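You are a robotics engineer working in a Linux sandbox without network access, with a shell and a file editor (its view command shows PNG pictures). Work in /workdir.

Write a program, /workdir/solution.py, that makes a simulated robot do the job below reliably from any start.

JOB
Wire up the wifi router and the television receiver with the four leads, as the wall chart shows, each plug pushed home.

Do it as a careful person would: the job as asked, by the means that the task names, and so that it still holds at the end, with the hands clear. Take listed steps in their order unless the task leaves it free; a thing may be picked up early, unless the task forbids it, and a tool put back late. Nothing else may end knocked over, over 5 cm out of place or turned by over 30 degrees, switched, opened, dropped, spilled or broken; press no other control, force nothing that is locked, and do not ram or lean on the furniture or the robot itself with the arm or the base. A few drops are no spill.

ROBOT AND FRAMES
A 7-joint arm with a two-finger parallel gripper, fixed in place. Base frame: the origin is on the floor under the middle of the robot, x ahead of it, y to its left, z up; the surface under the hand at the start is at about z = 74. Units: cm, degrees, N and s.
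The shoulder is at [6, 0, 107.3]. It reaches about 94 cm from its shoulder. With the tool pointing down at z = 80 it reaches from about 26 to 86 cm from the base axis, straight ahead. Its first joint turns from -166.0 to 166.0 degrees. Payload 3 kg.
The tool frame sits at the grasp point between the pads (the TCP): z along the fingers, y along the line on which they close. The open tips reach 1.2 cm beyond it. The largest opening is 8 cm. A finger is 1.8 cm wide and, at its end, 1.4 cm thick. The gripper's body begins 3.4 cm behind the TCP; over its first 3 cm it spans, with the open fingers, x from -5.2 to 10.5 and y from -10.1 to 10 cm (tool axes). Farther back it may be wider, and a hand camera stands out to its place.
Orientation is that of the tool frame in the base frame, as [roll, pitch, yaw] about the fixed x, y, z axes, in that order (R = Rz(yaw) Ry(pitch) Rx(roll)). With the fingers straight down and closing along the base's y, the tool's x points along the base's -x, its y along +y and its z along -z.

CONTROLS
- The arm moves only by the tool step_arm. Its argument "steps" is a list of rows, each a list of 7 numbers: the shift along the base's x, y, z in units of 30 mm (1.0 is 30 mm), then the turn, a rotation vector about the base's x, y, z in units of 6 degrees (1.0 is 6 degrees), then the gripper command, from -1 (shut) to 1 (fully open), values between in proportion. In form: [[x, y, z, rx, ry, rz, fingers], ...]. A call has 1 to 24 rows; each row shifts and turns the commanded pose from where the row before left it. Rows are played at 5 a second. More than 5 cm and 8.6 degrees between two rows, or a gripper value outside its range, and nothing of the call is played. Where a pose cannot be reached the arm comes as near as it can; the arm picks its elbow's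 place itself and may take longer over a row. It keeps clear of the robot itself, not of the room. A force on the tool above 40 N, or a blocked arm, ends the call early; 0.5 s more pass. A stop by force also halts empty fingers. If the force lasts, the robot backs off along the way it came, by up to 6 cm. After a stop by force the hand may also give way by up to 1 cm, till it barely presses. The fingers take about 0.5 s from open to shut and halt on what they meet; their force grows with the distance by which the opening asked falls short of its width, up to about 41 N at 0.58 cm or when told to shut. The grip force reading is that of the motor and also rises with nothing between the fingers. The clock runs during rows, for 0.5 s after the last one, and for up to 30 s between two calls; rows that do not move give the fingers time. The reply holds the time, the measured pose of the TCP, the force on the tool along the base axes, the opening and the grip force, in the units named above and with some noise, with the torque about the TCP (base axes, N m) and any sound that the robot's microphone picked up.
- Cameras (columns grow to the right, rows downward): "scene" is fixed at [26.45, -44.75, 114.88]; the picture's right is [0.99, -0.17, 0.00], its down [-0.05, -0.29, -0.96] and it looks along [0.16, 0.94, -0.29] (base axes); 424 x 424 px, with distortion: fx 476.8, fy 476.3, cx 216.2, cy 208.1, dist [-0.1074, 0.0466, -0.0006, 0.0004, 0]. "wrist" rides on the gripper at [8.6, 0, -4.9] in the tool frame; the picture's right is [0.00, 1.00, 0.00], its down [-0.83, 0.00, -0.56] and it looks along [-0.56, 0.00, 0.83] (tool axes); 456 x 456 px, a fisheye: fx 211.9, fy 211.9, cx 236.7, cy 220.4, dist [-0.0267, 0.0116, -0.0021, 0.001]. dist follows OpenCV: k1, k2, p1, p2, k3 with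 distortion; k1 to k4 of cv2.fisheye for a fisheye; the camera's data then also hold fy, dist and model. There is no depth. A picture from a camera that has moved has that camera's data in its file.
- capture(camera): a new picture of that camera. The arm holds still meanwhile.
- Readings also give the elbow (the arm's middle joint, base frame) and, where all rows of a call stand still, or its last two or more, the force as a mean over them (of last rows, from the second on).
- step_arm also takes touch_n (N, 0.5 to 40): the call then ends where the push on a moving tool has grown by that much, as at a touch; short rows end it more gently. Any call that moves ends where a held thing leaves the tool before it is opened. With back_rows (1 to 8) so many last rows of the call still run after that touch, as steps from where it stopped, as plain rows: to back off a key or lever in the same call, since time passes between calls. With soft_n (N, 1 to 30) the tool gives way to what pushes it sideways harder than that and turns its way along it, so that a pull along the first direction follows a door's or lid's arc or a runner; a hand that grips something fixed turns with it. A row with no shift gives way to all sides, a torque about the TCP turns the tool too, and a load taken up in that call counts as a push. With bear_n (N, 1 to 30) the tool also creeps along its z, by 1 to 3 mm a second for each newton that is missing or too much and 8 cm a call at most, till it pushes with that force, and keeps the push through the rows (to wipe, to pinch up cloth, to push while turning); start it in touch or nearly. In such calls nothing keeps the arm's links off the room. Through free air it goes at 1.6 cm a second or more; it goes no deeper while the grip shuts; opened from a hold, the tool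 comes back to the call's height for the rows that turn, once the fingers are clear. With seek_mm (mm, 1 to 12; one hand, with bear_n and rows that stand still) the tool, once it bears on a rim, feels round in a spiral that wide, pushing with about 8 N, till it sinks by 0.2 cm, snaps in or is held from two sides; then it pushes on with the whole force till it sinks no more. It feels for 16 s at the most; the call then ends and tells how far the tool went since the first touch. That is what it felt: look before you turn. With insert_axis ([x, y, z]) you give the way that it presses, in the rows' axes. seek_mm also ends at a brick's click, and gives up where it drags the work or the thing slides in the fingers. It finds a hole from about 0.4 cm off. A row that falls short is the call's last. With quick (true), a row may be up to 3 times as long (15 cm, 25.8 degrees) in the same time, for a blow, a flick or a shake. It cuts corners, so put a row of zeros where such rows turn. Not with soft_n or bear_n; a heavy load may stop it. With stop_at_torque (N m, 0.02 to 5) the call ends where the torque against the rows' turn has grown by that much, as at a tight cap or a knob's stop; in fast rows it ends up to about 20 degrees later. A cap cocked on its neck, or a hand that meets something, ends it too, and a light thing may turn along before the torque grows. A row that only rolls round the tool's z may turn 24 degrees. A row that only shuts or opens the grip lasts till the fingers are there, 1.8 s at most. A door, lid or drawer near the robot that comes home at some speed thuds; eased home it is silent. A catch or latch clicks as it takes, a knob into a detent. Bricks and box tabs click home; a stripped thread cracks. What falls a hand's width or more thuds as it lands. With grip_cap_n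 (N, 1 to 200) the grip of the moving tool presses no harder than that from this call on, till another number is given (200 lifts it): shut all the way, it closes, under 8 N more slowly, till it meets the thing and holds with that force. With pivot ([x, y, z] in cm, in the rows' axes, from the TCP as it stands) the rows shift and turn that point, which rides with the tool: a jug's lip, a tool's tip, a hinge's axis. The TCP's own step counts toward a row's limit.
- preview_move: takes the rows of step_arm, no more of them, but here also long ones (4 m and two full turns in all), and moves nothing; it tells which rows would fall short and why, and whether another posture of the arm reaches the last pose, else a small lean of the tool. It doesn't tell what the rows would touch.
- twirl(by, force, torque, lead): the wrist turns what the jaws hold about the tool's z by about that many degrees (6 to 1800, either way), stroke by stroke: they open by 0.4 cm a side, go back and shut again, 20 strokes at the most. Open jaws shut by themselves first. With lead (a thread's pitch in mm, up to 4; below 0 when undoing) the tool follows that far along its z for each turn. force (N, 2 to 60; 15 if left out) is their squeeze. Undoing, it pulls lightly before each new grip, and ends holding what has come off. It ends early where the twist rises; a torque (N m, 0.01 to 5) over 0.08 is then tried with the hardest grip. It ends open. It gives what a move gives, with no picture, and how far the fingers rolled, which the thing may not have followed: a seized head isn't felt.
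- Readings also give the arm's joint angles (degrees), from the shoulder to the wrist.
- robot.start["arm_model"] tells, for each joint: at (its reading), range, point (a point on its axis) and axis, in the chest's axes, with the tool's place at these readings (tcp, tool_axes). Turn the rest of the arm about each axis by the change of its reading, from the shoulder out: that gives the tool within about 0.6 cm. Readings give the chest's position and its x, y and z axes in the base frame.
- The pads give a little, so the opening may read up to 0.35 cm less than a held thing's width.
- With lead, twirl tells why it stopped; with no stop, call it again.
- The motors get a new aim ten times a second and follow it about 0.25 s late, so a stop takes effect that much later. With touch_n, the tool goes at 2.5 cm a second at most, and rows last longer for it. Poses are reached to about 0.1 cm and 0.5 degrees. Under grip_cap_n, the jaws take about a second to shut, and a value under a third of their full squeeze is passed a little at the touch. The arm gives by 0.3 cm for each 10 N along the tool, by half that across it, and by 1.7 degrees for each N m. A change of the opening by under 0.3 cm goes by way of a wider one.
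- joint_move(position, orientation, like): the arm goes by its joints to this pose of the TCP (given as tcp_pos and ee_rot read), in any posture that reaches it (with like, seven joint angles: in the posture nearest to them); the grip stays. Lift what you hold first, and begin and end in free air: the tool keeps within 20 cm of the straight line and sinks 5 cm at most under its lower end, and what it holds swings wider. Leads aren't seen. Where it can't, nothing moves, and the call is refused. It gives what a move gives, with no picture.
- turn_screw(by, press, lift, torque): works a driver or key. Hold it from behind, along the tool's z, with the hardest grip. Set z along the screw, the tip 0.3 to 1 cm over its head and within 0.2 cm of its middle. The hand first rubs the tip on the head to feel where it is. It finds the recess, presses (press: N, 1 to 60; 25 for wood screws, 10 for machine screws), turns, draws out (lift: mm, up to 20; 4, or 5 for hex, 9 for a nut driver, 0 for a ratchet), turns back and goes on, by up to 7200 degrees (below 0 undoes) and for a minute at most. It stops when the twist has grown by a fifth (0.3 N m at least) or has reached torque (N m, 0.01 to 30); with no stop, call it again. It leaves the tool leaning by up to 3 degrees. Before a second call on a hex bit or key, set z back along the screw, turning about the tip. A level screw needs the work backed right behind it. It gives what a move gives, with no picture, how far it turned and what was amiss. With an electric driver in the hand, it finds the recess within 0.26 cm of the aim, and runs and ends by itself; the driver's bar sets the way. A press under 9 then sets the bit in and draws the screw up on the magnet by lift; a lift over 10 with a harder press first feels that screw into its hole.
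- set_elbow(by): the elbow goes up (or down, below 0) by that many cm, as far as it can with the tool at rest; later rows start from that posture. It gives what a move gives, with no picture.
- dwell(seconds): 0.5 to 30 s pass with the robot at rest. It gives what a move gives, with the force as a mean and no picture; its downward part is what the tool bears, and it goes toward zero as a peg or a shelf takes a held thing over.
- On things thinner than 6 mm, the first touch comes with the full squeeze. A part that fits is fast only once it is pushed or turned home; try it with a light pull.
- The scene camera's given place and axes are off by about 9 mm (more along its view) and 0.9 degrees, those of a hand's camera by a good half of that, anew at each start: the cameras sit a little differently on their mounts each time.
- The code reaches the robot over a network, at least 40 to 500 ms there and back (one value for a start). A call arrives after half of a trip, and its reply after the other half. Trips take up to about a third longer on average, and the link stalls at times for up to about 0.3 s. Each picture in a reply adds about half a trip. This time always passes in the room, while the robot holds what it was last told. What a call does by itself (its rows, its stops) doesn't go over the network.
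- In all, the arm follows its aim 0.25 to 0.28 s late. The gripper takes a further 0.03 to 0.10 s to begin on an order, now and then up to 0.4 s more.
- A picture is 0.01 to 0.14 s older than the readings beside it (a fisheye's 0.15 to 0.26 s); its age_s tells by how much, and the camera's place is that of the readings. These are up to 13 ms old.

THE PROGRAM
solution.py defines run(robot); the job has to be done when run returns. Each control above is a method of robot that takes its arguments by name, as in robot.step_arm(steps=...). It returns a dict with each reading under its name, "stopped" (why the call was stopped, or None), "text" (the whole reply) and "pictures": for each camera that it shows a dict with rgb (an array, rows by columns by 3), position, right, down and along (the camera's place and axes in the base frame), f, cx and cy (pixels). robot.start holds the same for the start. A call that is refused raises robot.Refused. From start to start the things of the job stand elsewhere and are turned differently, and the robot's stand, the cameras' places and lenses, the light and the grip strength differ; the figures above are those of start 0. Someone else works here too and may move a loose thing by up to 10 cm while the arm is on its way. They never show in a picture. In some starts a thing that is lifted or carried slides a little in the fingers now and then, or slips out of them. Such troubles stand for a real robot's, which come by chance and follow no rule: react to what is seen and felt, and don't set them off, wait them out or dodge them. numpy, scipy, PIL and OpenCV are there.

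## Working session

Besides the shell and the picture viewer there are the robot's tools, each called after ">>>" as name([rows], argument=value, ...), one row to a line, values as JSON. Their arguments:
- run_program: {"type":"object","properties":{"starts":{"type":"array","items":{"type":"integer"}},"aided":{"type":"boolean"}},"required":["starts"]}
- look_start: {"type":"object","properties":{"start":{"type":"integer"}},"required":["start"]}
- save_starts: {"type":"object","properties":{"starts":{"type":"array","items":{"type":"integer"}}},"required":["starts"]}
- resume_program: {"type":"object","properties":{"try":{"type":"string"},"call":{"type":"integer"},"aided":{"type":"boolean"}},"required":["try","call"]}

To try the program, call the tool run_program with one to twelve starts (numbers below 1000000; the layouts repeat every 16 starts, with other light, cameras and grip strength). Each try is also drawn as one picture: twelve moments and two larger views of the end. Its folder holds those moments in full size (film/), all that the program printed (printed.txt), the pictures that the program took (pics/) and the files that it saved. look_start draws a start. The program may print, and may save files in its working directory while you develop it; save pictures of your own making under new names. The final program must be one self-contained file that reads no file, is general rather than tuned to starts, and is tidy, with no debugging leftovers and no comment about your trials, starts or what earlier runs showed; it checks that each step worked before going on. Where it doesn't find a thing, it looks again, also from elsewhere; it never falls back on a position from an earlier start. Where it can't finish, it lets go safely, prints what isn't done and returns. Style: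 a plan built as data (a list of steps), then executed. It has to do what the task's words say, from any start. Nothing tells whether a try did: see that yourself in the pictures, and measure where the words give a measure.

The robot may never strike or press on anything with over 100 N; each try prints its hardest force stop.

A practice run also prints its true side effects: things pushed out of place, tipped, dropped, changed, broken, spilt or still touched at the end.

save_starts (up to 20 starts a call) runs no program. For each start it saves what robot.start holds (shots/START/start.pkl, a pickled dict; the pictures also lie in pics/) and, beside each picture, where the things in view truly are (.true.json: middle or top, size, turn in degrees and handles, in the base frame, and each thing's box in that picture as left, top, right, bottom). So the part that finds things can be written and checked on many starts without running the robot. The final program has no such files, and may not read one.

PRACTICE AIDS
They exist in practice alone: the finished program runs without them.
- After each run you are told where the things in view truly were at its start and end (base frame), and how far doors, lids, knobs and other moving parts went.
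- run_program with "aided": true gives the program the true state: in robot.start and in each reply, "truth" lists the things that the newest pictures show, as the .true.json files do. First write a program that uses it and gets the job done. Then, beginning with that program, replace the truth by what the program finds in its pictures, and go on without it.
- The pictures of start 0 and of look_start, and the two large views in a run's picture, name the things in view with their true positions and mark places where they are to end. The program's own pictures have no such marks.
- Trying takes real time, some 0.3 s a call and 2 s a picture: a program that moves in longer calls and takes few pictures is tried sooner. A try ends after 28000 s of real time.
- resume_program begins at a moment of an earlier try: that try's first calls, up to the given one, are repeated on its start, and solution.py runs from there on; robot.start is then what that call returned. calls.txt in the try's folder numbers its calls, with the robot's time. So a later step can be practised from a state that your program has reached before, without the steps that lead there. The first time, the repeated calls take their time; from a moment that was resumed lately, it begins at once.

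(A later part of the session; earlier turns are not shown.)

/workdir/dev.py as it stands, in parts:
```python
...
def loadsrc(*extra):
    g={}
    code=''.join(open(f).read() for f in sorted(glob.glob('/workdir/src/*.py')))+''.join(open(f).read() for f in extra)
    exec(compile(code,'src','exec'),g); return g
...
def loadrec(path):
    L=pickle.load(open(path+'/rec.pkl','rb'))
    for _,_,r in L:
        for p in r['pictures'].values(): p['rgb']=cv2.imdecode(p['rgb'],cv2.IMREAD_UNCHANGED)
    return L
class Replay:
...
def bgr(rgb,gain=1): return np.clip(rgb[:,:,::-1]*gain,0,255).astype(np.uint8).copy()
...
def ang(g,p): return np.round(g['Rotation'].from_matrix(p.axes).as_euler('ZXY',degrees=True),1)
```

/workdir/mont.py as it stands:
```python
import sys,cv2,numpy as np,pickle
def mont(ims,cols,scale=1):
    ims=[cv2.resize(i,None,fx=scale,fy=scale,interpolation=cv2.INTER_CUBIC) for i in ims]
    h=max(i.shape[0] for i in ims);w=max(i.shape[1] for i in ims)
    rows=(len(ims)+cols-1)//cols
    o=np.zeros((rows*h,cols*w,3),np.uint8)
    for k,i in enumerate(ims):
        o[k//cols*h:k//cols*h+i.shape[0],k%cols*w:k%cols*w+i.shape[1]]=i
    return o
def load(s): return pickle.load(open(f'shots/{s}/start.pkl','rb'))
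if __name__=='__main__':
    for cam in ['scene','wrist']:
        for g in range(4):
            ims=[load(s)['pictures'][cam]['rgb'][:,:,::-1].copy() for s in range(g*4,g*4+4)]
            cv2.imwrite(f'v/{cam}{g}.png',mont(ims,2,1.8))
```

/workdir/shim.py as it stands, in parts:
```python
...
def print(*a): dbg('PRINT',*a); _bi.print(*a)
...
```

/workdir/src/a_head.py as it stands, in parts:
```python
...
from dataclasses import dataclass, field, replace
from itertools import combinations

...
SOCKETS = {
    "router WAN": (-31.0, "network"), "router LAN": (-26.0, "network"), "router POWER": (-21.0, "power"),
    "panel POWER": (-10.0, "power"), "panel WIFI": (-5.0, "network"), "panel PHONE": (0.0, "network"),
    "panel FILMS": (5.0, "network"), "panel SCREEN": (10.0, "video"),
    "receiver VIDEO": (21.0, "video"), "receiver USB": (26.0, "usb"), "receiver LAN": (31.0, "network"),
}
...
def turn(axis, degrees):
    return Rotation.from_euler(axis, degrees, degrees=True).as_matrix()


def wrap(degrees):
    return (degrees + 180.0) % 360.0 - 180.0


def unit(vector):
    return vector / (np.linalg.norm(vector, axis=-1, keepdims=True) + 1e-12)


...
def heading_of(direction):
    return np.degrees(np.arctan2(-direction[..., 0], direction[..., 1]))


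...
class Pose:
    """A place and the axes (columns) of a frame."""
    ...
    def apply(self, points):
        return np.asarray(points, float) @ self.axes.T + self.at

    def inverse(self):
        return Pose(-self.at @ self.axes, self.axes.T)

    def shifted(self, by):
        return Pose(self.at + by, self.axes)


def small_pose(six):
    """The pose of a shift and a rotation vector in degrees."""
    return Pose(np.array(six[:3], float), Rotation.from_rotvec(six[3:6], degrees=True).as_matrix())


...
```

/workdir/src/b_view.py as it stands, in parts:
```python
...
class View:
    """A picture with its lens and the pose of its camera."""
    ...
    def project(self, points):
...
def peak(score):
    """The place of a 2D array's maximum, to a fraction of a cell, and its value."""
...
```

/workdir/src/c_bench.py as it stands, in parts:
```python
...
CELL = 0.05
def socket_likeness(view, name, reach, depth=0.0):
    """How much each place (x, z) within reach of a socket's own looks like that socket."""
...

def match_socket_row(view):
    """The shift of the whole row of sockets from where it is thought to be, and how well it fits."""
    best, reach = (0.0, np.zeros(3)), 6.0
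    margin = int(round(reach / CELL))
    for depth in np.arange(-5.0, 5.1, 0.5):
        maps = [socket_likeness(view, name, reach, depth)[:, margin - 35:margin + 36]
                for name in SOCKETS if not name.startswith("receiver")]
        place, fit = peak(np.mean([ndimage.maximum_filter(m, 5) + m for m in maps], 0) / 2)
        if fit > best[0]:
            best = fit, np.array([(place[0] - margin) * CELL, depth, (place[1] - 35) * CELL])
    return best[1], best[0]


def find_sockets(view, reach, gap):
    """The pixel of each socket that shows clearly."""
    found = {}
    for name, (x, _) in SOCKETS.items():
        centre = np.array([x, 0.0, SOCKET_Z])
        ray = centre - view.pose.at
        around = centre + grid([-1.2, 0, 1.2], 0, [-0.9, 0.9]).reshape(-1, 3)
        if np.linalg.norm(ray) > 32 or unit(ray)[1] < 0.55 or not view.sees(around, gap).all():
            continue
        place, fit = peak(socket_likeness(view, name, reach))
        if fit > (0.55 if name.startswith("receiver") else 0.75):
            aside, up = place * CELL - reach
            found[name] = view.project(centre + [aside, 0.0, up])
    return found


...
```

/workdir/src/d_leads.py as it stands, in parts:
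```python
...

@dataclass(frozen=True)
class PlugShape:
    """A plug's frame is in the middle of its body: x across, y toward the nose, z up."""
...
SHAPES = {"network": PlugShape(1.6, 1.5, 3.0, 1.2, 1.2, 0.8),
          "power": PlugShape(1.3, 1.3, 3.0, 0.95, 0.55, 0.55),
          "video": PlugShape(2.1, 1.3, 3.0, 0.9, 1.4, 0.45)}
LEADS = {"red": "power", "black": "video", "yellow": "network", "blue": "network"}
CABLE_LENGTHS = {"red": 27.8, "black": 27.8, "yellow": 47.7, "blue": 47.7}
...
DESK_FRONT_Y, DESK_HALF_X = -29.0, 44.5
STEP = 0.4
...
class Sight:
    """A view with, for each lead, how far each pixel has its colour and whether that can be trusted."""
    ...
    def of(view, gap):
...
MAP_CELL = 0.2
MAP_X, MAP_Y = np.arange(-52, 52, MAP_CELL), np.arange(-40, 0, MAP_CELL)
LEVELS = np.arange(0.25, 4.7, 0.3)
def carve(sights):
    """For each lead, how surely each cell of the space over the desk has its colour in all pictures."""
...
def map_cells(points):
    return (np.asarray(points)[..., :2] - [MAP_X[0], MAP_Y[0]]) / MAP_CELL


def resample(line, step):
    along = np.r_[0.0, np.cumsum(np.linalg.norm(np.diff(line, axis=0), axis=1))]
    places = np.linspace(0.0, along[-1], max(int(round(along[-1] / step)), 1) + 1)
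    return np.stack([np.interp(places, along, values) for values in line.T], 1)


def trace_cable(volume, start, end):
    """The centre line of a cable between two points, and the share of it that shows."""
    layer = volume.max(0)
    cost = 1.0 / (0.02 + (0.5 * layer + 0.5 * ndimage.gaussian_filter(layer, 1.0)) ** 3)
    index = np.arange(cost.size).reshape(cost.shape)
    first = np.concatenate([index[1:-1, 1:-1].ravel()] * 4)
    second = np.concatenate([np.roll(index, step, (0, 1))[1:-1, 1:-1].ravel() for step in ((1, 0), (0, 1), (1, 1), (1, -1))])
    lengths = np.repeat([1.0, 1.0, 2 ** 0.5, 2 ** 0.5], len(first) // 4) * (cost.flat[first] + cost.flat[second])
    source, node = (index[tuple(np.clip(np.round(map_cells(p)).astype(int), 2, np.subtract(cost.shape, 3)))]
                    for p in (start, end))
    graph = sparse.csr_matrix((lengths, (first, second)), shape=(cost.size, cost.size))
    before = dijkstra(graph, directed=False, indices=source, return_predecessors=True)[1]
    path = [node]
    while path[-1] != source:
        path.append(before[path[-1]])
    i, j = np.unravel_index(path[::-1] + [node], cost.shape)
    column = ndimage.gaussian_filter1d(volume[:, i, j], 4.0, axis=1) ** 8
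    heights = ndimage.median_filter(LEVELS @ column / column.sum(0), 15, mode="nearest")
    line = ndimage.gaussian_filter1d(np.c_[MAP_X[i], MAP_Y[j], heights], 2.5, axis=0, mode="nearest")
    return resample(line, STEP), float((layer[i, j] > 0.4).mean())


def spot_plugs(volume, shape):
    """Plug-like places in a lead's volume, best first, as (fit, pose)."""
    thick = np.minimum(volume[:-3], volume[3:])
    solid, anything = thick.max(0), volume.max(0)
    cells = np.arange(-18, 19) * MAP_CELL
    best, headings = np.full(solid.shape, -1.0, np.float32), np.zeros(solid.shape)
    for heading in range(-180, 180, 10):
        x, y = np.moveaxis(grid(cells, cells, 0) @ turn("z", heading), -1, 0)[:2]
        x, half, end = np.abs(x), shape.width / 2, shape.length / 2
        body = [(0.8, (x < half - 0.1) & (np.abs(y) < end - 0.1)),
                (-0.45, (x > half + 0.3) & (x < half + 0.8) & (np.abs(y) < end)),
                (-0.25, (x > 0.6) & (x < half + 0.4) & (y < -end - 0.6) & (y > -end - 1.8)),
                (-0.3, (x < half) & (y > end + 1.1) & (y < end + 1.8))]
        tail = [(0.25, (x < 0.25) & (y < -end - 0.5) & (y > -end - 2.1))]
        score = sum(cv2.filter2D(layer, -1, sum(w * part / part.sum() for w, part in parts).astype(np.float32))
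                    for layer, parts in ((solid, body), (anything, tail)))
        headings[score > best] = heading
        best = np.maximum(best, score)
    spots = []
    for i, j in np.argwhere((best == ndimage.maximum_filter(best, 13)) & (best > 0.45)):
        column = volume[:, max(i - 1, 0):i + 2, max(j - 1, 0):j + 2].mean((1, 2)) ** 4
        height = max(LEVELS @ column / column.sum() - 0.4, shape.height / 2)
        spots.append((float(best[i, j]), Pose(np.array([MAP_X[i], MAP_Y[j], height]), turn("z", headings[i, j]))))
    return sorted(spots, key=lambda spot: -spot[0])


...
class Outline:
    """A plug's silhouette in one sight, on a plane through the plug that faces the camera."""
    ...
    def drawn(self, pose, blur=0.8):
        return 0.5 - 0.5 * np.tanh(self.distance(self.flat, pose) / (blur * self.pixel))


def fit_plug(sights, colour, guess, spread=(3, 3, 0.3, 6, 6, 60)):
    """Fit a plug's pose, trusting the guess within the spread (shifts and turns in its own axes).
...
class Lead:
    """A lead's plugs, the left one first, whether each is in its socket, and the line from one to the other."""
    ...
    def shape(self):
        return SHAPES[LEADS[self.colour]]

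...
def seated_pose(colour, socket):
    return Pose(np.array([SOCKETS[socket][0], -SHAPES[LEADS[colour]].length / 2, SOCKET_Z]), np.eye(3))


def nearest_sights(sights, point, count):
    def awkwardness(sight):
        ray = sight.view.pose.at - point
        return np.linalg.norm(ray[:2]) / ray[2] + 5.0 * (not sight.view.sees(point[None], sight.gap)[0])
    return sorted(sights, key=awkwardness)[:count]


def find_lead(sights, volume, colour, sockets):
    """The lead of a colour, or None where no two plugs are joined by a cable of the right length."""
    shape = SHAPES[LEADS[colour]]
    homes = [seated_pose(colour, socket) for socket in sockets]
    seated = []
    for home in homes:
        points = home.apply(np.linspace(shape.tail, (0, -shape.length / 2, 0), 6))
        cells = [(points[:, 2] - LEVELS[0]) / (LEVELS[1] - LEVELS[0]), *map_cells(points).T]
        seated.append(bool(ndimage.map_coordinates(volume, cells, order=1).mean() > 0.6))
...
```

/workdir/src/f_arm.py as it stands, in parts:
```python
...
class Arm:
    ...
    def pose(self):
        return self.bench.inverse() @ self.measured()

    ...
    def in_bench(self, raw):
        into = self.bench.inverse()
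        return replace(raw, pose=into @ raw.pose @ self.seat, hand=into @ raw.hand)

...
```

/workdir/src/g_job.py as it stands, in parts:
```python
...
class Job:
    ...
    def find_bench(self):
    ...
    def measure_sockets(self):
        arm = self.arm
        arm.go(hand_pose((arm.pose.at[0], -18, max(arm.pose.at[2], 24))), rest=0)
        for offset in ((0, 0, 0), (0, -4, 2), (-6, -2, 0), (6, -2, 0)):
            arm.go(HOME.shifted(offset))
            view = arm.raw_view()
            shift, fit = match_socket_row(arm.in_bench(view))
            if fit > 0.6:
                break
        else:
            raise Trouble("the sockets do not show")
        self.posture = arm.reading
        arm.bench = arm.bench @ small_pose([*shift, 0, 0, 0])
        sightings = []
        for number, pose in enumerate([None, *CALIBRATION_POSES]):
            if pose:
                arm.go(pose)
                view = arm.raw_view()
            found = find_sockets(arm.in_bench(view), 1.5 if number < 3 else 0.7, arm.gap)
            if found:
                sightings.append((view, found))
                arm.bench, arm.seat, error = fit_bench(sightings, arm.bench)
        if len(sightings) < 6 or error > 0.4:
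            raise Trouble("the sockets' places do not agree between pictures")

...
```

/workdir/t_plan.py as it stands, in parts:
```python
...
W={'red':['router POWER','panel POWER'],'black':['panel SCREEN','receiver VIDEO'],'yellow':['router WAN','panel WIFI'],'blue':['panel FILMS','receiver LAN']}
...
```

View /workdir/v/a.png

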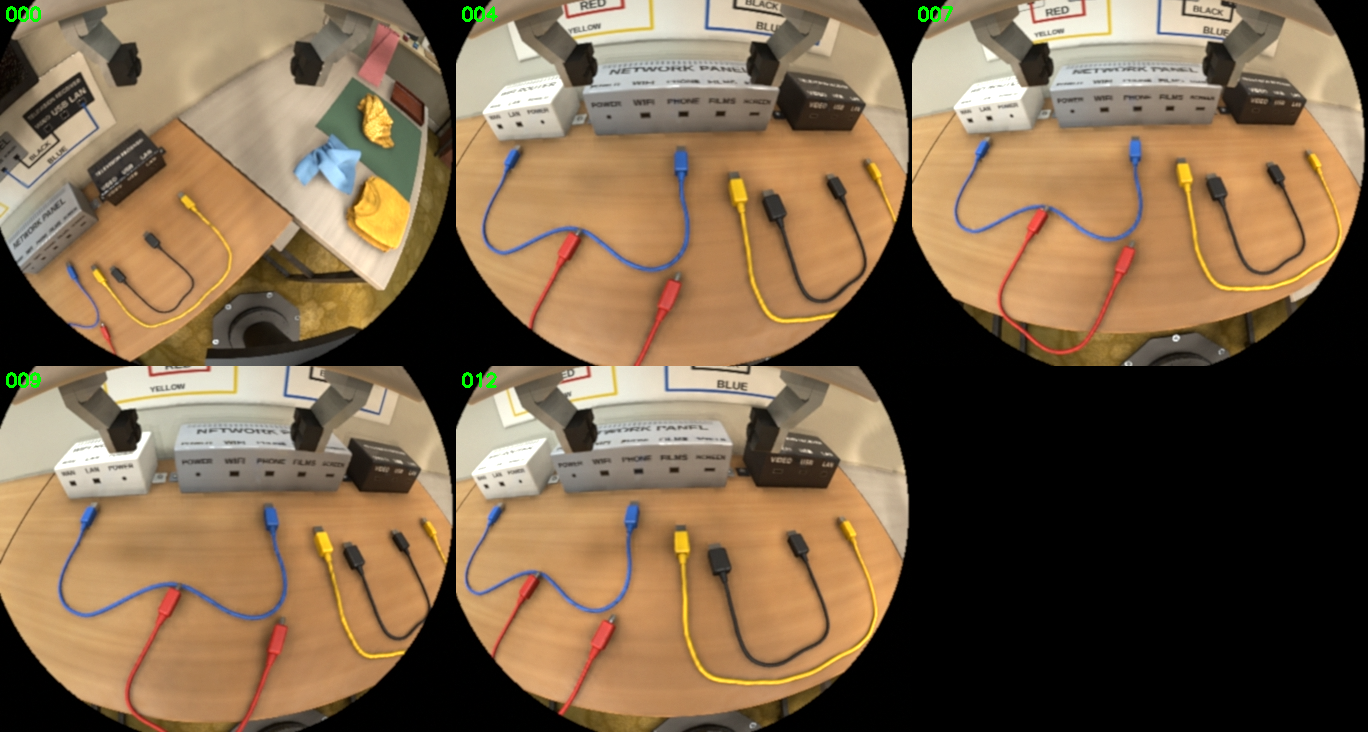

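```bash
cd /workdir && cat > t_row.py <<'EOF'
from dev import *
g=loadsrc(); globals().update(g)
for run in sys.argv[1:]:
    L=loadrec(run); job=Job(Replay(L)); job.find_bench(); arm=job.arm
    print(run,arm.bench.at,ang(g,arm.bench))
    for i,(n,k,r) in enumerate(L[:12]):
        if n=='capture':
            p=L[i-1][2]; v=arm.in_bench(View.of(r['pictures']['wrist'],Pose(np.array(p['tcp_pos']),turn('xyz',p['ee_rot']))))
            print('  ',i,match_socket_row(v))
            if 'start14' not in run: break
EOF
python t_row.py runs/010_start*
python - <<'EOF'
from dev import *
L=loadrec('runs/010_start2')
for i in range(143,147):
    n,k,r=L[i]
    if n=='step_arm': print(i,n,{a:b for a,b in k.items() if a!='steps'},r['tcp_pos'],r['ee_rot'],r['force'],r['finger_gap'],r['gripper_force'])
print(L[145][2]['text'])
EOF
```

```text
runs/010_start1 [53.95432893 45.71904756 74.        ] [-44.5   0.    0. ]
   3 (array([-0.40541164, -1.5       ,  0.36957398]), np.float32(0.97090876))
runs/010_start11 [47.86904756 44.26904756 74.        ] [-45.7   0.    0. ]
   3 (array([-1.22086679, -1.        , -0.17333595]), np.float32(0.81263125))
runs/010_start14 [35.3911255  57.05432893 74.        ] [-47.2   0.    0. ]
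   3 (array([ 1.08705999, -2.        ,  0.00535618]), np.float32(0.5352261))
   5 (array([ 1.15656337, -2.        ,  0.0167002 ]), np.float32(0.58071715))
   7 (array([ 1.03567906, -2.        , -0.04425426]), np.float32(0.58707005))
   9 (array([ 1.50806085, -2.5       ,  0.27759923]), np.float32(0.5722026))
runs/010_start15 [44.26904756 49.56904756 74.        ] [-44.5   0.    0. ]
   3 (array([-0.47373188, -2.        ,  0.6756886 ]), np.float32(0.9182209))
runs/010_start2 [45.99772721 53.28300859 74.        ] [-46.5   0.    0. ]
   3 (array([ 0.93595128, -1.        , -0.30193919]), np.float32(0.70219725))
runs/010_start6 [33.6911255  58.19696962 74.        ] [-45.7   0.    0. ]
   3 (array([ 3.30780742, -0.5       ,  0.00838366]), np.float32(0.944868))
runs/010_start8 [45.74772721 45.24772721 74.        ] [-45.2   0.    0. ]
   3 (array([-0.28561226, -0.5       , -0.82253057]), np.float32(0.9366948))
runs/010_start9 [51.1903679  52.08300859 74.        ] [-44.8   0.    0. ]
   3 (array([1.41842594, 1.5       , 0.26571411]), np.float32(0.8046106))
143 step_arm {} [18.97, 57.52, 79.55] [179.9, 4.8, -80.6] [0.6, -0.3, -0.6] 2.19 0.1
144 step_arm {'touch_n': 4.0} [18.88, 57.46, 75.31] [179.9, 4.8, -80.5] [-1.4, 1.0, 1.4] 2.19 0.0
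145 step_arm {} [18.89, 57.47, 75.32] [179.9, 4.7, -80.6] [0.2, 0.1, -0.2] 1.24 26.2
time_s: 233.3
tcp_pos: [18.89, 57.47, 75.32]
ee_rot: [179.9, 4.7, -80.6]
force: [0.2, 0.1, -0.2]
mean force: [0.07, 0.38, 3.46]
ft_torque: [0.02, 0.0, 0.03]
finger_gap: 1.24
gripper_force: 26.2
joint angles: [55.8, 40.1, 18.8, 117.9, -27.0, 21.5, -4.4]
elbow: [18.77, 23.41, 126.43]
joints allow a turn about the tool's z of: [180.0, -230.0]
chest position: [-0.0, 0.01, 107.32]
chest axes: [[1.0, 0.0, 0.0], [0.0, 1.0, 0.0], [0.0, 0.0, 1.0]]
stops so far: 1, the hardest at 40 N
stopped in row 1: the force on the tool passed its limit at 40 N (the readings are from after the stop); the commanded pose is now the measured one
```

```bash
cd /workdir && cat > mkcal.py <<'EOF'
from dev import *
g=loadsrc(); globals().update(g)
for run in sys.argv[1:]:
    L=loadrec(run); job=Job(Replay(L))
    try: job.find_bench(); job.measure_sockets()
    except Trouble: continue
    a=job.arm; pickle.dump(((a.bench.at,a.bench.axes),(a.seat.at,a.seat.axes)),open(run+'/cal.pkl','wb'))
EOF
python mkcal.py runs/010_start*
cat >> dev.py <<'EOF'
def runviews(g,run):
    """call index -> (view, gap, truth plugs, opening), and the bench"""
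    L=loadrec(run); B,S=(g['Pose'](*p) for p in pickle.load(open(run+'/cal.pkl','rb'))); into=B.inverse(); out={}; last=L[0][2]
    for i,(n,k,r) in enumerate(L):
        if n=='capture' and 'wrist' in r['pictures']:
            hand=into@g['Pose'](np.array(last['tcp_pos'],float),g['turn']('xyz',last['ee_rot'])); v=g['View'].of(r['pictures']['wrist'])
            T=[(t['name'].split()[0],into.apply(t['centre']),None if t.get('yaw') is None else t['yaw']+45,t.get('tilt')) for t in r.get('truth') or [] if 'plug' in t['name']]
            out[i]=(g['replace'](v,pose=into@v.pose@S,hand=hand),last['finger_gap'],T)
        elif 'tcp_pos' in r: last=r
    return out,B
def surveys(V):
    """groups of 7 survey call indices"""
    ks=[k for k,(v,gap,T) in V.items() if gap>7.5 and 13<v.hand.at[2]<18 and (abs(v.hand.at[1]+5)<.6 or abs(v.hand.at[1]+19)<.6) and k>20]
    return [ks[i:i+7] for i in range(0,len(ks),7)]
EOF
cat > t_scene.py <<'EOF'
from t_plan import *
# t_scene.py run survey_index : carve picture + details
run=sys.argv[1]; V,B=runviews(g,run); G=surveys(V); ks=G[int(sys.argv[2])]; print(len(G),ks)
S=[Sight.of(*V[k][:2]) for k in ks]; vol=carve(S)
rows=[]
for c in LEADS:
    l=find_lead(S,vol[c],c,W[c]); sp=spot_plugs(vol[c],SHAPES[LEADS[c]])
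    print(c,l and (l.seated,round(len(l.line)*STEP-5.4,1)),[(round(f,2),p.at.round(1).tolist(),round(float(fit_plug(nearest_sights(S,p.at,3),c,p,(1,1,.5,8,8,20))[1]),2)) for f,p in sp[:4]])
    im=cv2.cvtColor((np.clip(vol[c].max(0),0,1)*255).astype(np.uint8).T[::-1].copy(),cv2.COLOR_GRAY2BGR)
    if l: cv2.polylines(im,[np.array([(a,199-b) for a,b in map_cells(l.line)]).round().astype(np.int32)],False,(0,0,255),1)
    rows.append(im)
top=mont(rows,2,1.3); pics=mont([bgr(V[k][0].rgb[::-1,::-1][110:],1.2) for k in ks[int(sys.argv[3]) if len(sys.argv)>3 else 1:][:3]],3)
cv2.imwrite('v/a.png',mont([top,pics],1)[:top.shape[0]+pics.shape[0]])
EOF
python t_scene.py runs/010_start11 -3 2
```

```text
11 [258, 260, 262, 264, 266, 268, 270]
red ((True, True), 27.8) [(0.72, [-21.0, -1.8, 3.1], 0.66), (0.71, [-10.0, -1.6, 3.2], 0.72)]
black ((True, True), 28.2) []
yellow ((True, False), 47.8) [(0.85, [3.8, -15.4, 0.8], 0.83), (0.57, [-16.2, -13.2, 1.2], 0.48), (0.57, [-31.2, -2.4, 3.1], 0.67), (0.49, [-25.6, -15.4, 1.1], 0.33)]
blue None [(0.82, [-4.6, -5.4, 0.8], 0.75), (0.66, [-29.4, -12.6, 0.9], 0.5), (0.62, [51.2, -25.8, 2.9], 0.87), (0.58, [51.6, -24.0, 3.0], 0.76)]
```

View /workdir/v/a.png

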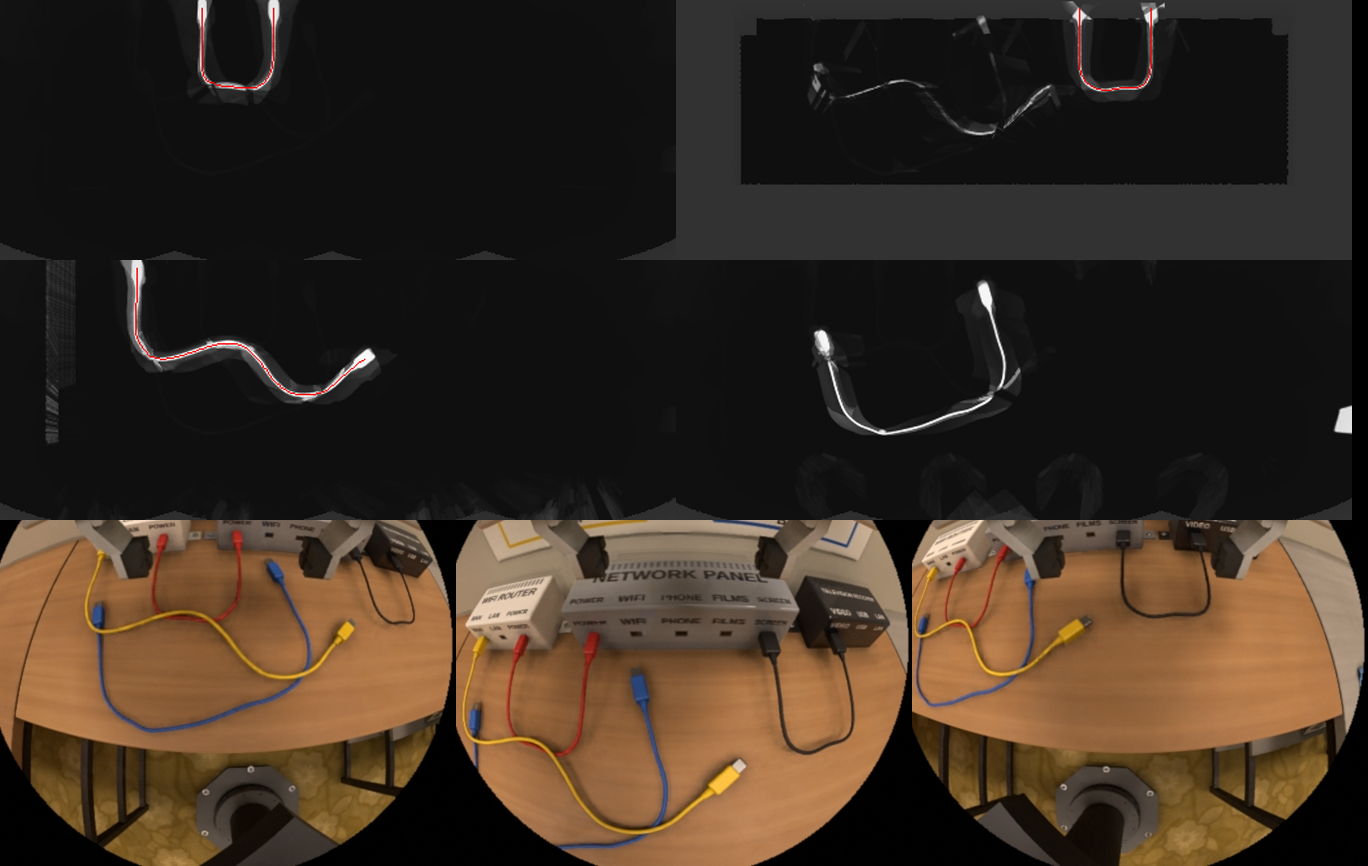

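```bash
cd /workdir && cat > t_hand.py <<'EOF'
from dev import *
g=loadsrc(); globals().update(g)
ims=[]
for run in sys.argv[1:]:
    V,B=runviews(g,run); ks=[k for k,(v,gap,T) in V.items() if 1<gap<2.2]
    for k in ks[:4]+ks[8:10]:
        v=V[k][0]; c=v.project(v.hand.at).round().astype(int)
        ims.append(cv2.resize(bgr(v.rgb[c[1]-90:c[1]+40,c[0]-55:c[0]+55][::-1,::-1],1.5),None,fx=2,fy=2,interpolation=cv2.INTER_CUBIC))
cv2.imwrite('v/a.png',mont(ims,6))
EOF
python t_hand.py runs/010_start9 runs/010_start2 runs/010_start8; cp v/a.png v/b.png; python t_scene.py runs/010_start6 10 1
```

```text
17 [310, 312, 314, 316, 318, 320, 322]
red ((True, True), 27.8) [(0.71, [-21.0, -2.0, 3.2], 0.61), (0.71, [-9.8, -1.8, 3.2], 0.74), (0.5, [-19.6, -13.2, 0.6], 0.31)]
black ((True, True), 28.2) []
yellow ((True, True), 47.8) [(0.66, [-5.0, -2.0, 3.1], 0.7), (0.6, [-31.0, -2.0, 2.9], 0.65)]
blue None [(0.7, [-19.2, -11.8, 0.8], 0.8), (0.68, [-6.4, -31.4, 1.5], 0.43), (0.63, [51.2, -25.8, 2.9], 0.85), (0.58, [51.6, -24.0, 3.0], 0.74)]
```

View /workdir/v/b.png

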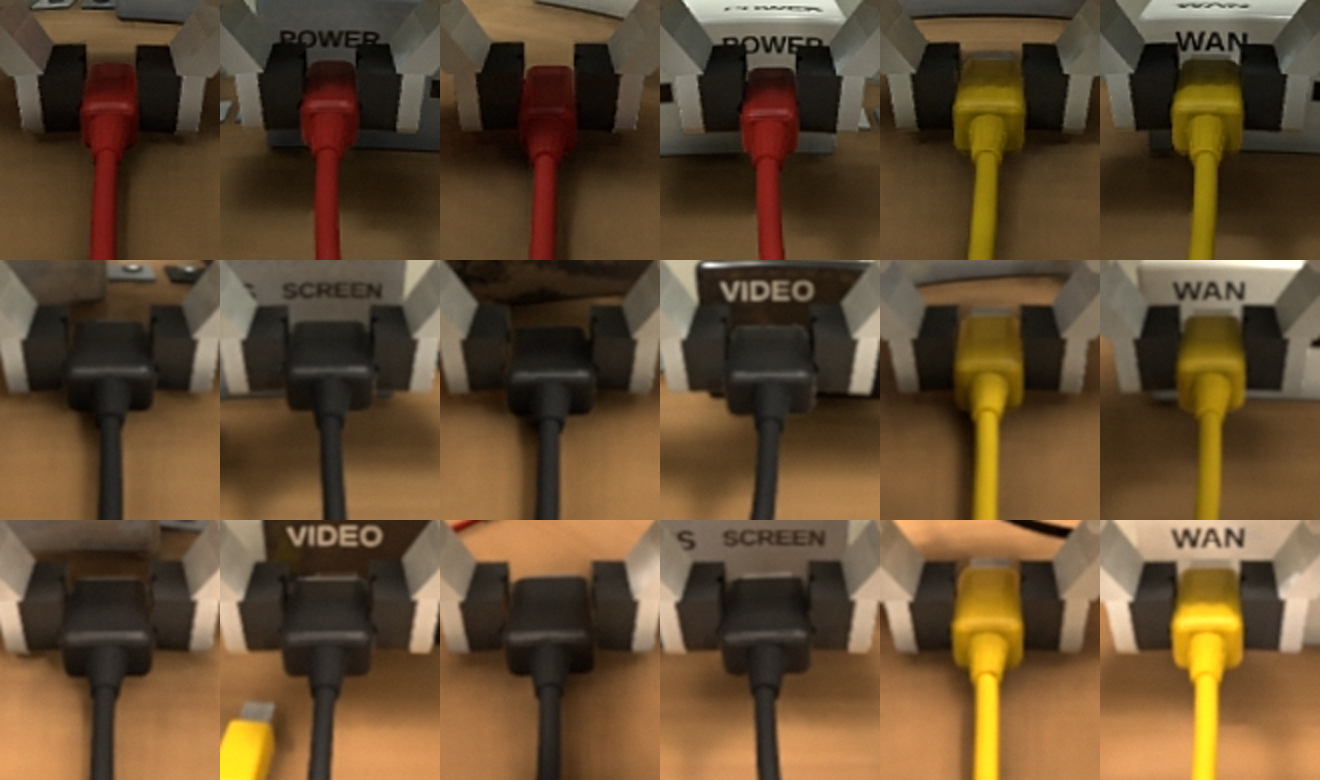

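View /workdir/v/a.png

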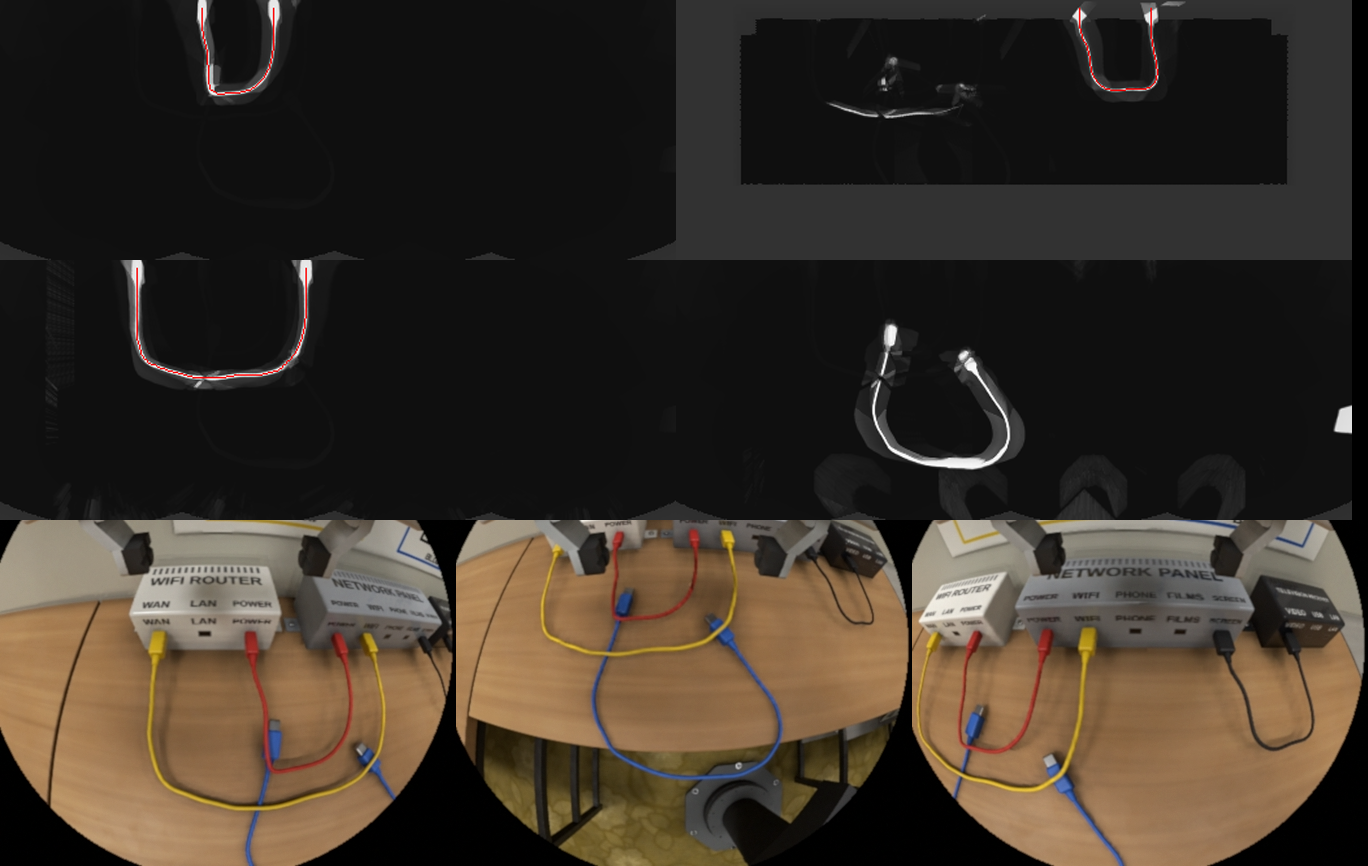

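```bash
cd /workdir && grep ' scene ' runs/010_start6/dbg.txt | cut -d'|' -f3- | tail -11
```

```text
 yel 3,-14,0.8/-2,2,-2 30,-15,0.7/-1,2,-4 | blu -19,-12,0.7/3,0,12 8,-13,0.8/-2,1,-9 ['red>blu', 'yel>blu']
 yel 3,-14,0.8/-2,2,0 30,-15,0.7/-2,2,-4 | blu -19,-12,0.7/3,-0,11 8,-13,0.8/-3,1,-10 ['red>blu', 'yel>blu']
 yel 3,-15,0.8/-2,2,-0 30,-15,0.7/-2,1,-4 | blu -19,-12,0.7/3,0,16 8,-13,0.8/-3,1,-9 ['red>blu', 'yel>blu']
 yel IN 8,-18,0.8/-77,5,-7 | blu -19,-12,0.7/3,0,13 8,-13,0.8/-11,1,-12 ['red>blu', 'yel>blu', 'yel>blu']
 yel IN -3,-20,0.9/-51,0,-7 | blu -19,-12,0.7/-6,-1,17 -7,-16,0.8/30,2,15 ['red>blu', 'yel>blu', 'yel>blu']
 yel IN 0,-17,0.8/-38,-2,-0 | blu -19,-12,0.7/-7,-2,26 -7,-16,0.8/34,3,14 ['red>blu', 'yel>blu', 'yel>blu']
 yel IN IN | blu -19,-12,0.8/-9,1,-14 -7,-16,0.8/35,-1,9 ['red>blu', 'yel>blu']
 yel IN IN | blu -7,-16,0.9/52,4,11 27,-14,0.7/17,-0,-5 ['yel>blu']
 yel IN IN | blu -7,-16,0.8/52,3,9 IN ['yel>blu']
 yel IN IN | blu -2,-17,0.7/54,1,4 IN []
 yel IN IN | blu IN IN []
```

```bash
cd /workdir && python - <<'EOF'
p='src/c_bench.py'; s=open(p).read()
i=s.index('def match_socket_row'); j=s.index('def find_sockets')
s=s[:i]+'''def match_socket_row(view):
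    """How the whole row of sockets is shifted and turned from where it is thought to be, and how well it fits."""
    best, reach, step = (0.0, np.zeros(6)), 6.0, 0.5
    margin = int(round(reach / CELL))
    names = [name for name in SOCKETS if not name.startswith("receiver")]

    @cache
    def likeness(name, steps):
        fits = socket_likeness(view, name, reach, steps * step)[:, margin - 35:margin + 36]
        return (ndimage.maximum_filter(fits, 5) + fits) / 2

    for depth in np.arange(-5.0, 5.1, step):
        for heading in np.arange(-5.0, 5.1, 1.0):
            slope = np.tan(np.radians(heading))
            place, fit = peak(np.mean([likeness(name, round((depth + slope * SOCKETS[name][0]) / step)) for name in names], 0))
            if fit > best[0]:
                best = fit, np.array([(place[0] - margin) * CELL, depth, (place[1] - 35) * CELL, 0, 0, heading])
    return small_pose(best[1]), best[0]


'''+s[j:]
open(p,'w').write(s)
p='src/a_head.py'; s=open(p).read()
s=s.replace("from itertools import combinations","from functools import cache\nfrom itertools import combinations")
open(p,'w').write(s)
p='src/g_job.py'; s=open(p).read()
s=s.replace("shift, fit = match_socket_row","correction, fit = match_socket_row").replace("arm.bench = arm.bench @ small_pose([*shift, 0, 0, 0])","arm.bench = arm.bench @ correction")
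open(p,'w').write(s)

p='src/d_leads.py'; s=open(p).read()
s=s.replace("np.arange(-52, 52, MAP_CELL)","np.arange(-48, 48, MAP_CELL)")
i=s.index('def trace_cable'); j=s.index('def spot_plugs')
s=s[:i]+'''def map_index(point):
    size = len(MAP_X), len(MAP_Y)
    return np.ravel_multi_index(np.clip(np.round(map_cells(point)).astype(int), 2, np.subtract(size, 3)), size)


def ways_back(layer, start):
    """For each cell of a map, the next cell on the best-coloured way to a point."""
    cost = 1.0 / (0.02 + (0.5 * layer + 0.5 * ndimage.gaussian_filter(layer, 1.0)) ** 3)
    index = np.arange(cost.size).reshape(cost.shape)
    first = np.concatenate([index[1:-1, 1:-1].ravel()] * 4)
    second = np.concatenate([np.roll(index, step, (0, 1))[1:-1, 1:-1].ravel() for step in ((1, 0), (0, 1), (1, 1), (1, -1))])
    lengths = np.repeat([1.0, 1.0, 2 ** 0.5, 2 ** 0.5], len(first) // 4) * (cost.flat[first] + cost.flat[second])
    graph = sparse.csr_matrix((lengths, (first, second)), shape=(cost.size, cost.size))
    before = dijkstra(graph, directed=False, indices=map_index(start), return_predecessors=True)[1]
    return np.where(before < 0, index.ravel(), before)


def trace_cable(volume, start, end=None):
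    """The centre line of a cable from a point to another, or as far as it runs, and the share of it that shows."""
    layer = volume.max(0)
    before = ways_back(layer, start)
    if end is None:
        gain, jump = np.where(before == np.arange(layer.size), 0.0, layer.ravel() - 0.4), before
        for _ in range(10):
            gain, jump = gain + gain[jump], jump[jump]
    path = [gain.argmax() if end is None else map_index(end)] * 2
    while before[path[-1]] != path[-1]:
        path.append(before[path[-1]])
    i, j = np.unravel_index(path[::-1], layer.shape)
    column = ndimage.gaussian_filter1d(volume[:, i, j], 4.0, axis=1) ** 8
    heights = ndimage.median_filter(LEVELS @ column / column.sum(0), 15, mode="nearest")
    line = ndimage.gaussian_filter1d(np.c_[MAP_X[i], MAP_Y[j], heights], 2.5, axis=0, mode="nearest")
    return resample(line, STEP), float((layer[i, j] > 0.4).mean())


def far_plug(volume, start, shape):
    """A rough pose for the plug at the far end of the cable that runs from a point."""
    line = trace_cable(volume, start)[0][-11:]
    ahead = unit((line[-1] - line[0]) * [1, 1, 0])
    return Pose(np.r_[line[-1, :2], max(line[0, 2], shape.height / 2)] - shape.length / 2 * ahead, turn("z", heading_of(ahead)))


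'''+s[j:]
s=s.replace("    spots = []\n    for i, j in np.argwhere((best == ndimage.maximum_filter(best, 13)) & (best > 0.45)):","    best[np.abs(MAP_X) > DESK_HALF_X] = 0.0\n    spots = []\n    for i, j in np.argwhere((best == ndimage.maximum_filter(best, 13)) & (best > 0.45)):")
s=s.replace('''    return sorted(spots, key=lambda spot: -spot[0])''','''    return [pose for _, pose in sorted(spots, key=lambda spot: -spot[0])]''').replace('''Plug-like places in a lead's volume, best first, as (fit, pose).''','''The poses of plug-like places in a lead's volume, best first.''')
i=s.index('def find_lead'); j=s.index('@dataclass(frozen=True)\nclass Crossing')
s=s[:i]+'''def is_seated(volume, home, shape):
    points = home.apply(np.linspace(shape.tail, (0, -shape.length / 2, 0), 6))
    cells = [(points[:, 2] - LEVELS[0]) / (LEVELS[1] - LEVELS[0]), *map_cells(points).T]
    return bool(ndimage.map_coordinates(volume, cells, order=1).mean() > 0.6)


def loose_plugs(sights, volume, colour, taken):
    """Guesses at a lead's loose plugs, the likeliest first: plugs that show well, then the ends of the cable."""
    shape, wanted = SHAPES[LEADS[colour]], 2 - len(taken)

    def fitted(guess):
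        return fit_plug(nearest_sights(sights, guess.at, 3), colour, guess, (1, 1, 0.5, 8, 8, 20))

    def beyond(point):
        guess = far_plug(volume, point, shape)
        plug, overlap = fitted(guess)
        return plug if overlap > 0.45 and np.linalg.norm(plug.at - guess.at) < 1.5 else guess

    spots = [spot for spot in spot_plugs(volume, shape) if all(np.linalg.norm((spot.at - home.at)[:2]) > 3.0 for home in taken)]
    clear = []
    for plug, overlap in map(fitted, spots[:4]):
        if overlap > 0.62:
            yield from ([*others, plug] for others in combinations(clear, wanted - 1))
            clear.append(plug)
    for known in taken or clear:
        yield [known, beyond(known.apply(shape.tail))][-wanted:]
    if not taken:
        i, j = np.unravel_index(ndimage.gaussian_filter(volume.max(0), 3.0)[20:-20].argmax(), volume.shape[1:])
        first = beyond(np.array([MAP_X[i + 20], MAP_Y[j]]))
        yield [first, beyond(first.apply(shape.tail))]


def find_lead(sights, volume, colour, sockets):
    """The lead of a colour, or None where no two plugs are joined by a cable of the right length."""
    shape = SHAPES[LEADS[colour]]
    homes = [seated_pose(colour, socket) for socket in sockets]
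    seated = tuple(is_seated(volume, home, shape) for home in homes)
    taken = [home for home, there in zip(homes, seated) if there]
    for loose in [[]] if all(seated) else loose_plugs(sights, volume, colour, taken):
        plugs = [home if there else loose.pop() for home, there in zip(homes, seated)]
        cable, shown = trace_cable(volume, *(plug.apply(shape.tail) for plug in plugs))
        if shown > 0.6 and abs(len(cable) * STEP / CABLE_LENGTHS[colour] - 1) < 0.15:
            line = resample(np.vstack([plugs[0].at, plugs[0].apply(shape.tail), cable[2:-2],
                                       plugs[1].apply(shape.tail), plugs[1].at]), STEP)
            bends = wrap(np.diff(heading_of(np.diff(line[::3], axis=0)))).sum()
            way = -1 if not taken and bends + 3.0 * (line[-1, 0] - line[0, 0]) < 0 else 1
            return Lead(colour, tuple(plugs[::way]), seated, line[::way])
    return None


'''+s[j:]
open(p,'w').write(s)
EOF
sed -i 's/print(.  .,i,match_socket_row(v))/c,f=match_socket_row(v); print("  ",i,c.at.round(2),ang(g,c),round(f,2))/' t_row.py; python t_row.py runs/010_start14 runs/010_start2 runs/010_start9
cat > t_all.py <<'EOF'
from t_plan import *
import os
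# all surveys of runs: lead found?, length, worst plug error; seated plug depth scan
def depth(S,c,sock):
    home=seated_pose(c,sock); offs=np.arange(-.4,1.3,.05)
    O=[Outline(s,c,home.shifted([0,-.4,0])) for s in nearest_sights(S,home.at,3)]; O=[o for o in O if len(o.mask)>30]
    return offs[np.argmin([sum(((o.drawn(home.shifted([0,-d,0]))-o.mask)**2).sum() for o in O) for d in offs])]
for run in sys.argv[1:]:
    V,B=runviews(g,run); D={}; lens=[]; errs=[]
    for n,ks in enumerate(surveys(V)):
        if len(ks)<7: continue
        S=[Sight.of(*V[k][:2]) for k in ks]; vol=carve(S); T=[t for k in ks for t in V[k][2]]
        for c in LEADS:
            l=find_lead(S,vol[c],c,W[c])
            if not l: print('  ',run,n,c,'MISSING'); continue
            lens.append((len(l.line)*STEP-5.4)/CABLE_LENGTHS[c])
            for e,p in enumerate(l.plugs):
                tt=[t for t in T if t[0]==c]
                if tt:
                    t=min(tt,key=lambda t:np.linalg.norm(t[1]-p.at)); er=np.linalg.norm(t[1]-p.at); ea=abs(wrap(ang(g,p)[0]-t[2])) if t[2] is not None else 0; errs.append(er)
                    if er>.7 or ea>12: print('  ',run,n,c,e,'err',round(er,2),round(ea),p.at.round(1))
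                if l.seated[e] and os.environ.get('DEPTH'): D.setdefault((c,e),[]).append(depth(S,c,W[c][e]))
    print(run,'len',np.round([min(lens),max(lens)],2),{k[0][:3]+str(k[1]):np.round([min(v),max(v)],2).tolist() for k,v in D.items()})
EOF
(DEPTH=1 python t_all.py runs/010_start{6,9,1} > v/o1.txt 2>&1 &  DEPTH=1 python t_all.py runs/010_start{11,2,8,15} > v/o2.txt 2>&1; wait); cat v/o1.txt v/o2.txt
```

```text
runs/010_start14 [35.3911255  57.05432893 74.        ] [-47.2   0.    0. ]
   3 [ 1.19 -1.5  -0.18] [2. 0. 0.] 0.92
   5 [ 1.25 -1.5  -0.17] [2. 0. 0.] 0.93
   7 [ 1.18 -1.5  -0.2 ] [2. 0. 0.] 0.93
   9 [ 1.23 -1.5  -0.19] [2. 0. 0.] 0.92
runs/010_start2 [45.99772721 53.28300859 74.        ] [-46.5   0.    0. ]
   3 [ 1.06 -0.5  -0.5 ] [2. 0. 0.] 0.91
runs/010_start9 [51.1903679  52.08300859 74.        ] [-44.8   0.    0. ]
   3 [1.43 1.   0.48] [-1.  0.  0.] 0.91
runs/010_start6 len [1.   1.01] {'red1': [0.05, 0.1], 'red0': [0.1, 0.1], 'bla1': [-0.25, -0.2], 'bla0': [-0.3, -0.25], 'yel0': [0.15, 0.2], 'yel1': [0.1, 0.1], 'blu1': [-0.3, -0.25], 'blu0': [-0.15, -0.15]}
runs/010_start9 len [1.   1.01] {'red1': [-0.0, 0.05], 'red0': [0.15, 0.2], 'bla0': [-0.15, -0.1], 'bla1': [-0.15, -0.15], 'yel0': [0.1, 0.1], 'yel1': [0.05, 0.1], 'blu1': [-0.25, -0.2], 'blu0': [-0.1, -0.1]}
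runs/010_start1 len [0.97 1.01] {'bla0': [-0.2, -0.15], 'bla1': [-0.2, -0.15], 'red0': [0.1, 0.1], 'red1': [-0.0, 0.05], 'yel0': [0.1, 0.15], 'yel1': [0.05, 0.1], 'blu1': [-0.2, -0.2], 'blu0': [-0.15, -0.15]}
runs/010_start11 len [0.99 1.01] {'red1': [0.05, 0.05], 'red0': [0.1, 0.1], 'bla1': [-0.2, -0.2], 'bla0': [-0.25, -0.2], 'yel0': [0.1, 0.2]}
runs/010_start2 len [1.   1.04] {'bla0': [-0.35, -0.25], 'bla1': [-0.25, -0.2], 'red1': [-0.0, 0.05], 'red0': [0.1, 0.15], 'yel0': [0.2, 0.25], 'yel1': [0.1, 0.15], 'blu1': [-0.3, -0.25], 'blu0': [-0.15, -0.15]}
runs/010_start8 len [0.99 1.03] {'bla1': [-0.25, -0.2], 'bla0': [-0.25, -0.25], 'red0': [0.1, 0.15], 'red1': [0.05, 0.05], 'yel0': [0.15, 0.15], 'yel1': [0.1, 0.1], 'blu1': [-0.3, -0.25], 'blu0': [-0.15, -0.15]}
runs/010_start15 len [1.   1.06] {'red0': [0.05, 0.15], 'red1': [-0.0, 0.05], 'bla0': [-0.3, -0.25], 'bla1': [-0.3, -0.25], 'yel0': [0.15, 0.2], 'yel1': [0.1, 0.1], 'blu1': [-0.25, -0.25], 'blu0': [-0.15, -0.15]}
```

```bash
cd /workdir && python - <<'EOF'
from dev import *
import re
rows=[]
for run in glob.glob('runs/010_start*'):
    if '14' in run[-2:]: continue
    L=pickle.load(open(run+'/rec.pkl','rb')); z0=pickle.load(open(run+'/cal.pkl','rb'))[0][0][2]
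    for i,(n,k,r) in enumerate(L):
        if n=='step_arm' and k['steps'][0]==[0,0,0,0,0,0,-1] and len(k['steps'])==3:
            m=re.search(r'mean force: \[(.*)\]',r['text']); p=L[i-1][2]
            rows.append((round(p['tcp_pos'][2]-74,2),round(z0-74,2),r['finger_gap'],float(m.group(1).split(',')[2]),bool(p['stopped']),round(L[i-2][2].get('tcp_pos',[0,0,0])[2]-78,2)))
rows.sort(); print([r for r in rows if r[2]<.8]); print([r for r in rows if r[2]>.8][:14]); print([r for r in rows if r[2]>.8][-4:])
EOF
```

```text
[(1.22, np.float64(-0.01), 0.3, 0.43, True, 1.35), (1.24, np.float64(-0.01), 0.34, 0.26, True, 1.21), (1.25, np.float64(-0.01), 0.34, 2.75, False, 1.52), (1.25, np.float64(0.02), 0.28, 0.04, True, 1.39), (1.26, np.float64(0.02), 0.33, 0.18, True, 1.35), (1.29, np.float64(-0.01), 0.28, -0.19, False, 1.39), (1.3, np.float64(0.01), 0.29, 0.35, False, 1.36), (1.31, np.float64(0.02), 0.33, 0.14, False, 1.17), (1.32, np.float64(0.01), 0.3, 0.08, False, 1.37), (1.32, np.float64(0.01), 0.32, 0.12, False, 1.34), (1.32, np.float64(0.02), 0.28, -0.05, False, 1.2), (1.32, np.float64(0.02), 0.35, -0.01, False, 1.44), (1.33, np.float64(-0.01), 0.35, 0.29, False, 1.38), (1.34, np.float64(-0.01), 0.32, -0.15, False, 1.22), (1.34, np.float64(0.01), 0.32, 0.3, False, 1.41), (1.34, np.float64(0.02), 0.32, 0.57, False, 1.27), (1.35, np.float64(0.06), 0.33, 0.24, False, 1.2), (1.36, np.float64(0.0), 0.34, 0.12, False, 1.4), (1.38, np.float64(0.06), 0.31, -0.22, False, 1.27), (1.41, np.float64(-0.01), 0.34, -0.24, False, 1.17), (1.45, np.float64(0.02), 0.35, 0.14, False, 1.29), (1.5, np.float64(0.02), 0.34, 0.08, False, 1.49)]
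[(1.31, np.float64(-0.01), 1.24, 3.46, False, 1.55), (1.31, np.float64(-0.01), 1.55, 0.13, True, 1.5), (1.35, np.float64(0.0), 1.54, -0.16, False, 1.52), (1.37, np.float64(0.02), 1.24, 0.09, False, 1.48), (1.39, np.float64(-0.01), 2.0, 0.39, False, 1.55), (1.39, np.float64(0.02), 1.54, -0.07, False, 1.52), (1.41, np.float64(-0.01), 1.23, -0.03, False, 1.56), (1.41, np.float64(0.01), 2.03, 0.04, False, 1.48), (1.42, np.float64(-0.01), 2.04, 0.09, False, 1.57), (1.43, np.float64(-0.01), 2.04, -0.06, False, 1.51), (1.44, np.float64(-0.01), 1.53, 0.08, False, 1.56), (1.44, np.float64(-0.01), 1.57, 0.06, False, 1.56), (1.45, np.float64(0.0), 1.23, 0.03, False, 1.49), (1.45, np.float64(0.0), 1.54, 0.02, False, 1.46)]
[(1.66, np.float64(0.06), 1.2, -0.13, False, 1.46), (1.67, np.float64(0.06), 1.52, -0.04, False, 1.48), (1.74, np.float64(0.02), 2.01, -0.12, False, 1.53), (7.03, np.float64(0.02), 1.53, -0.27, False, 3.06)]
```

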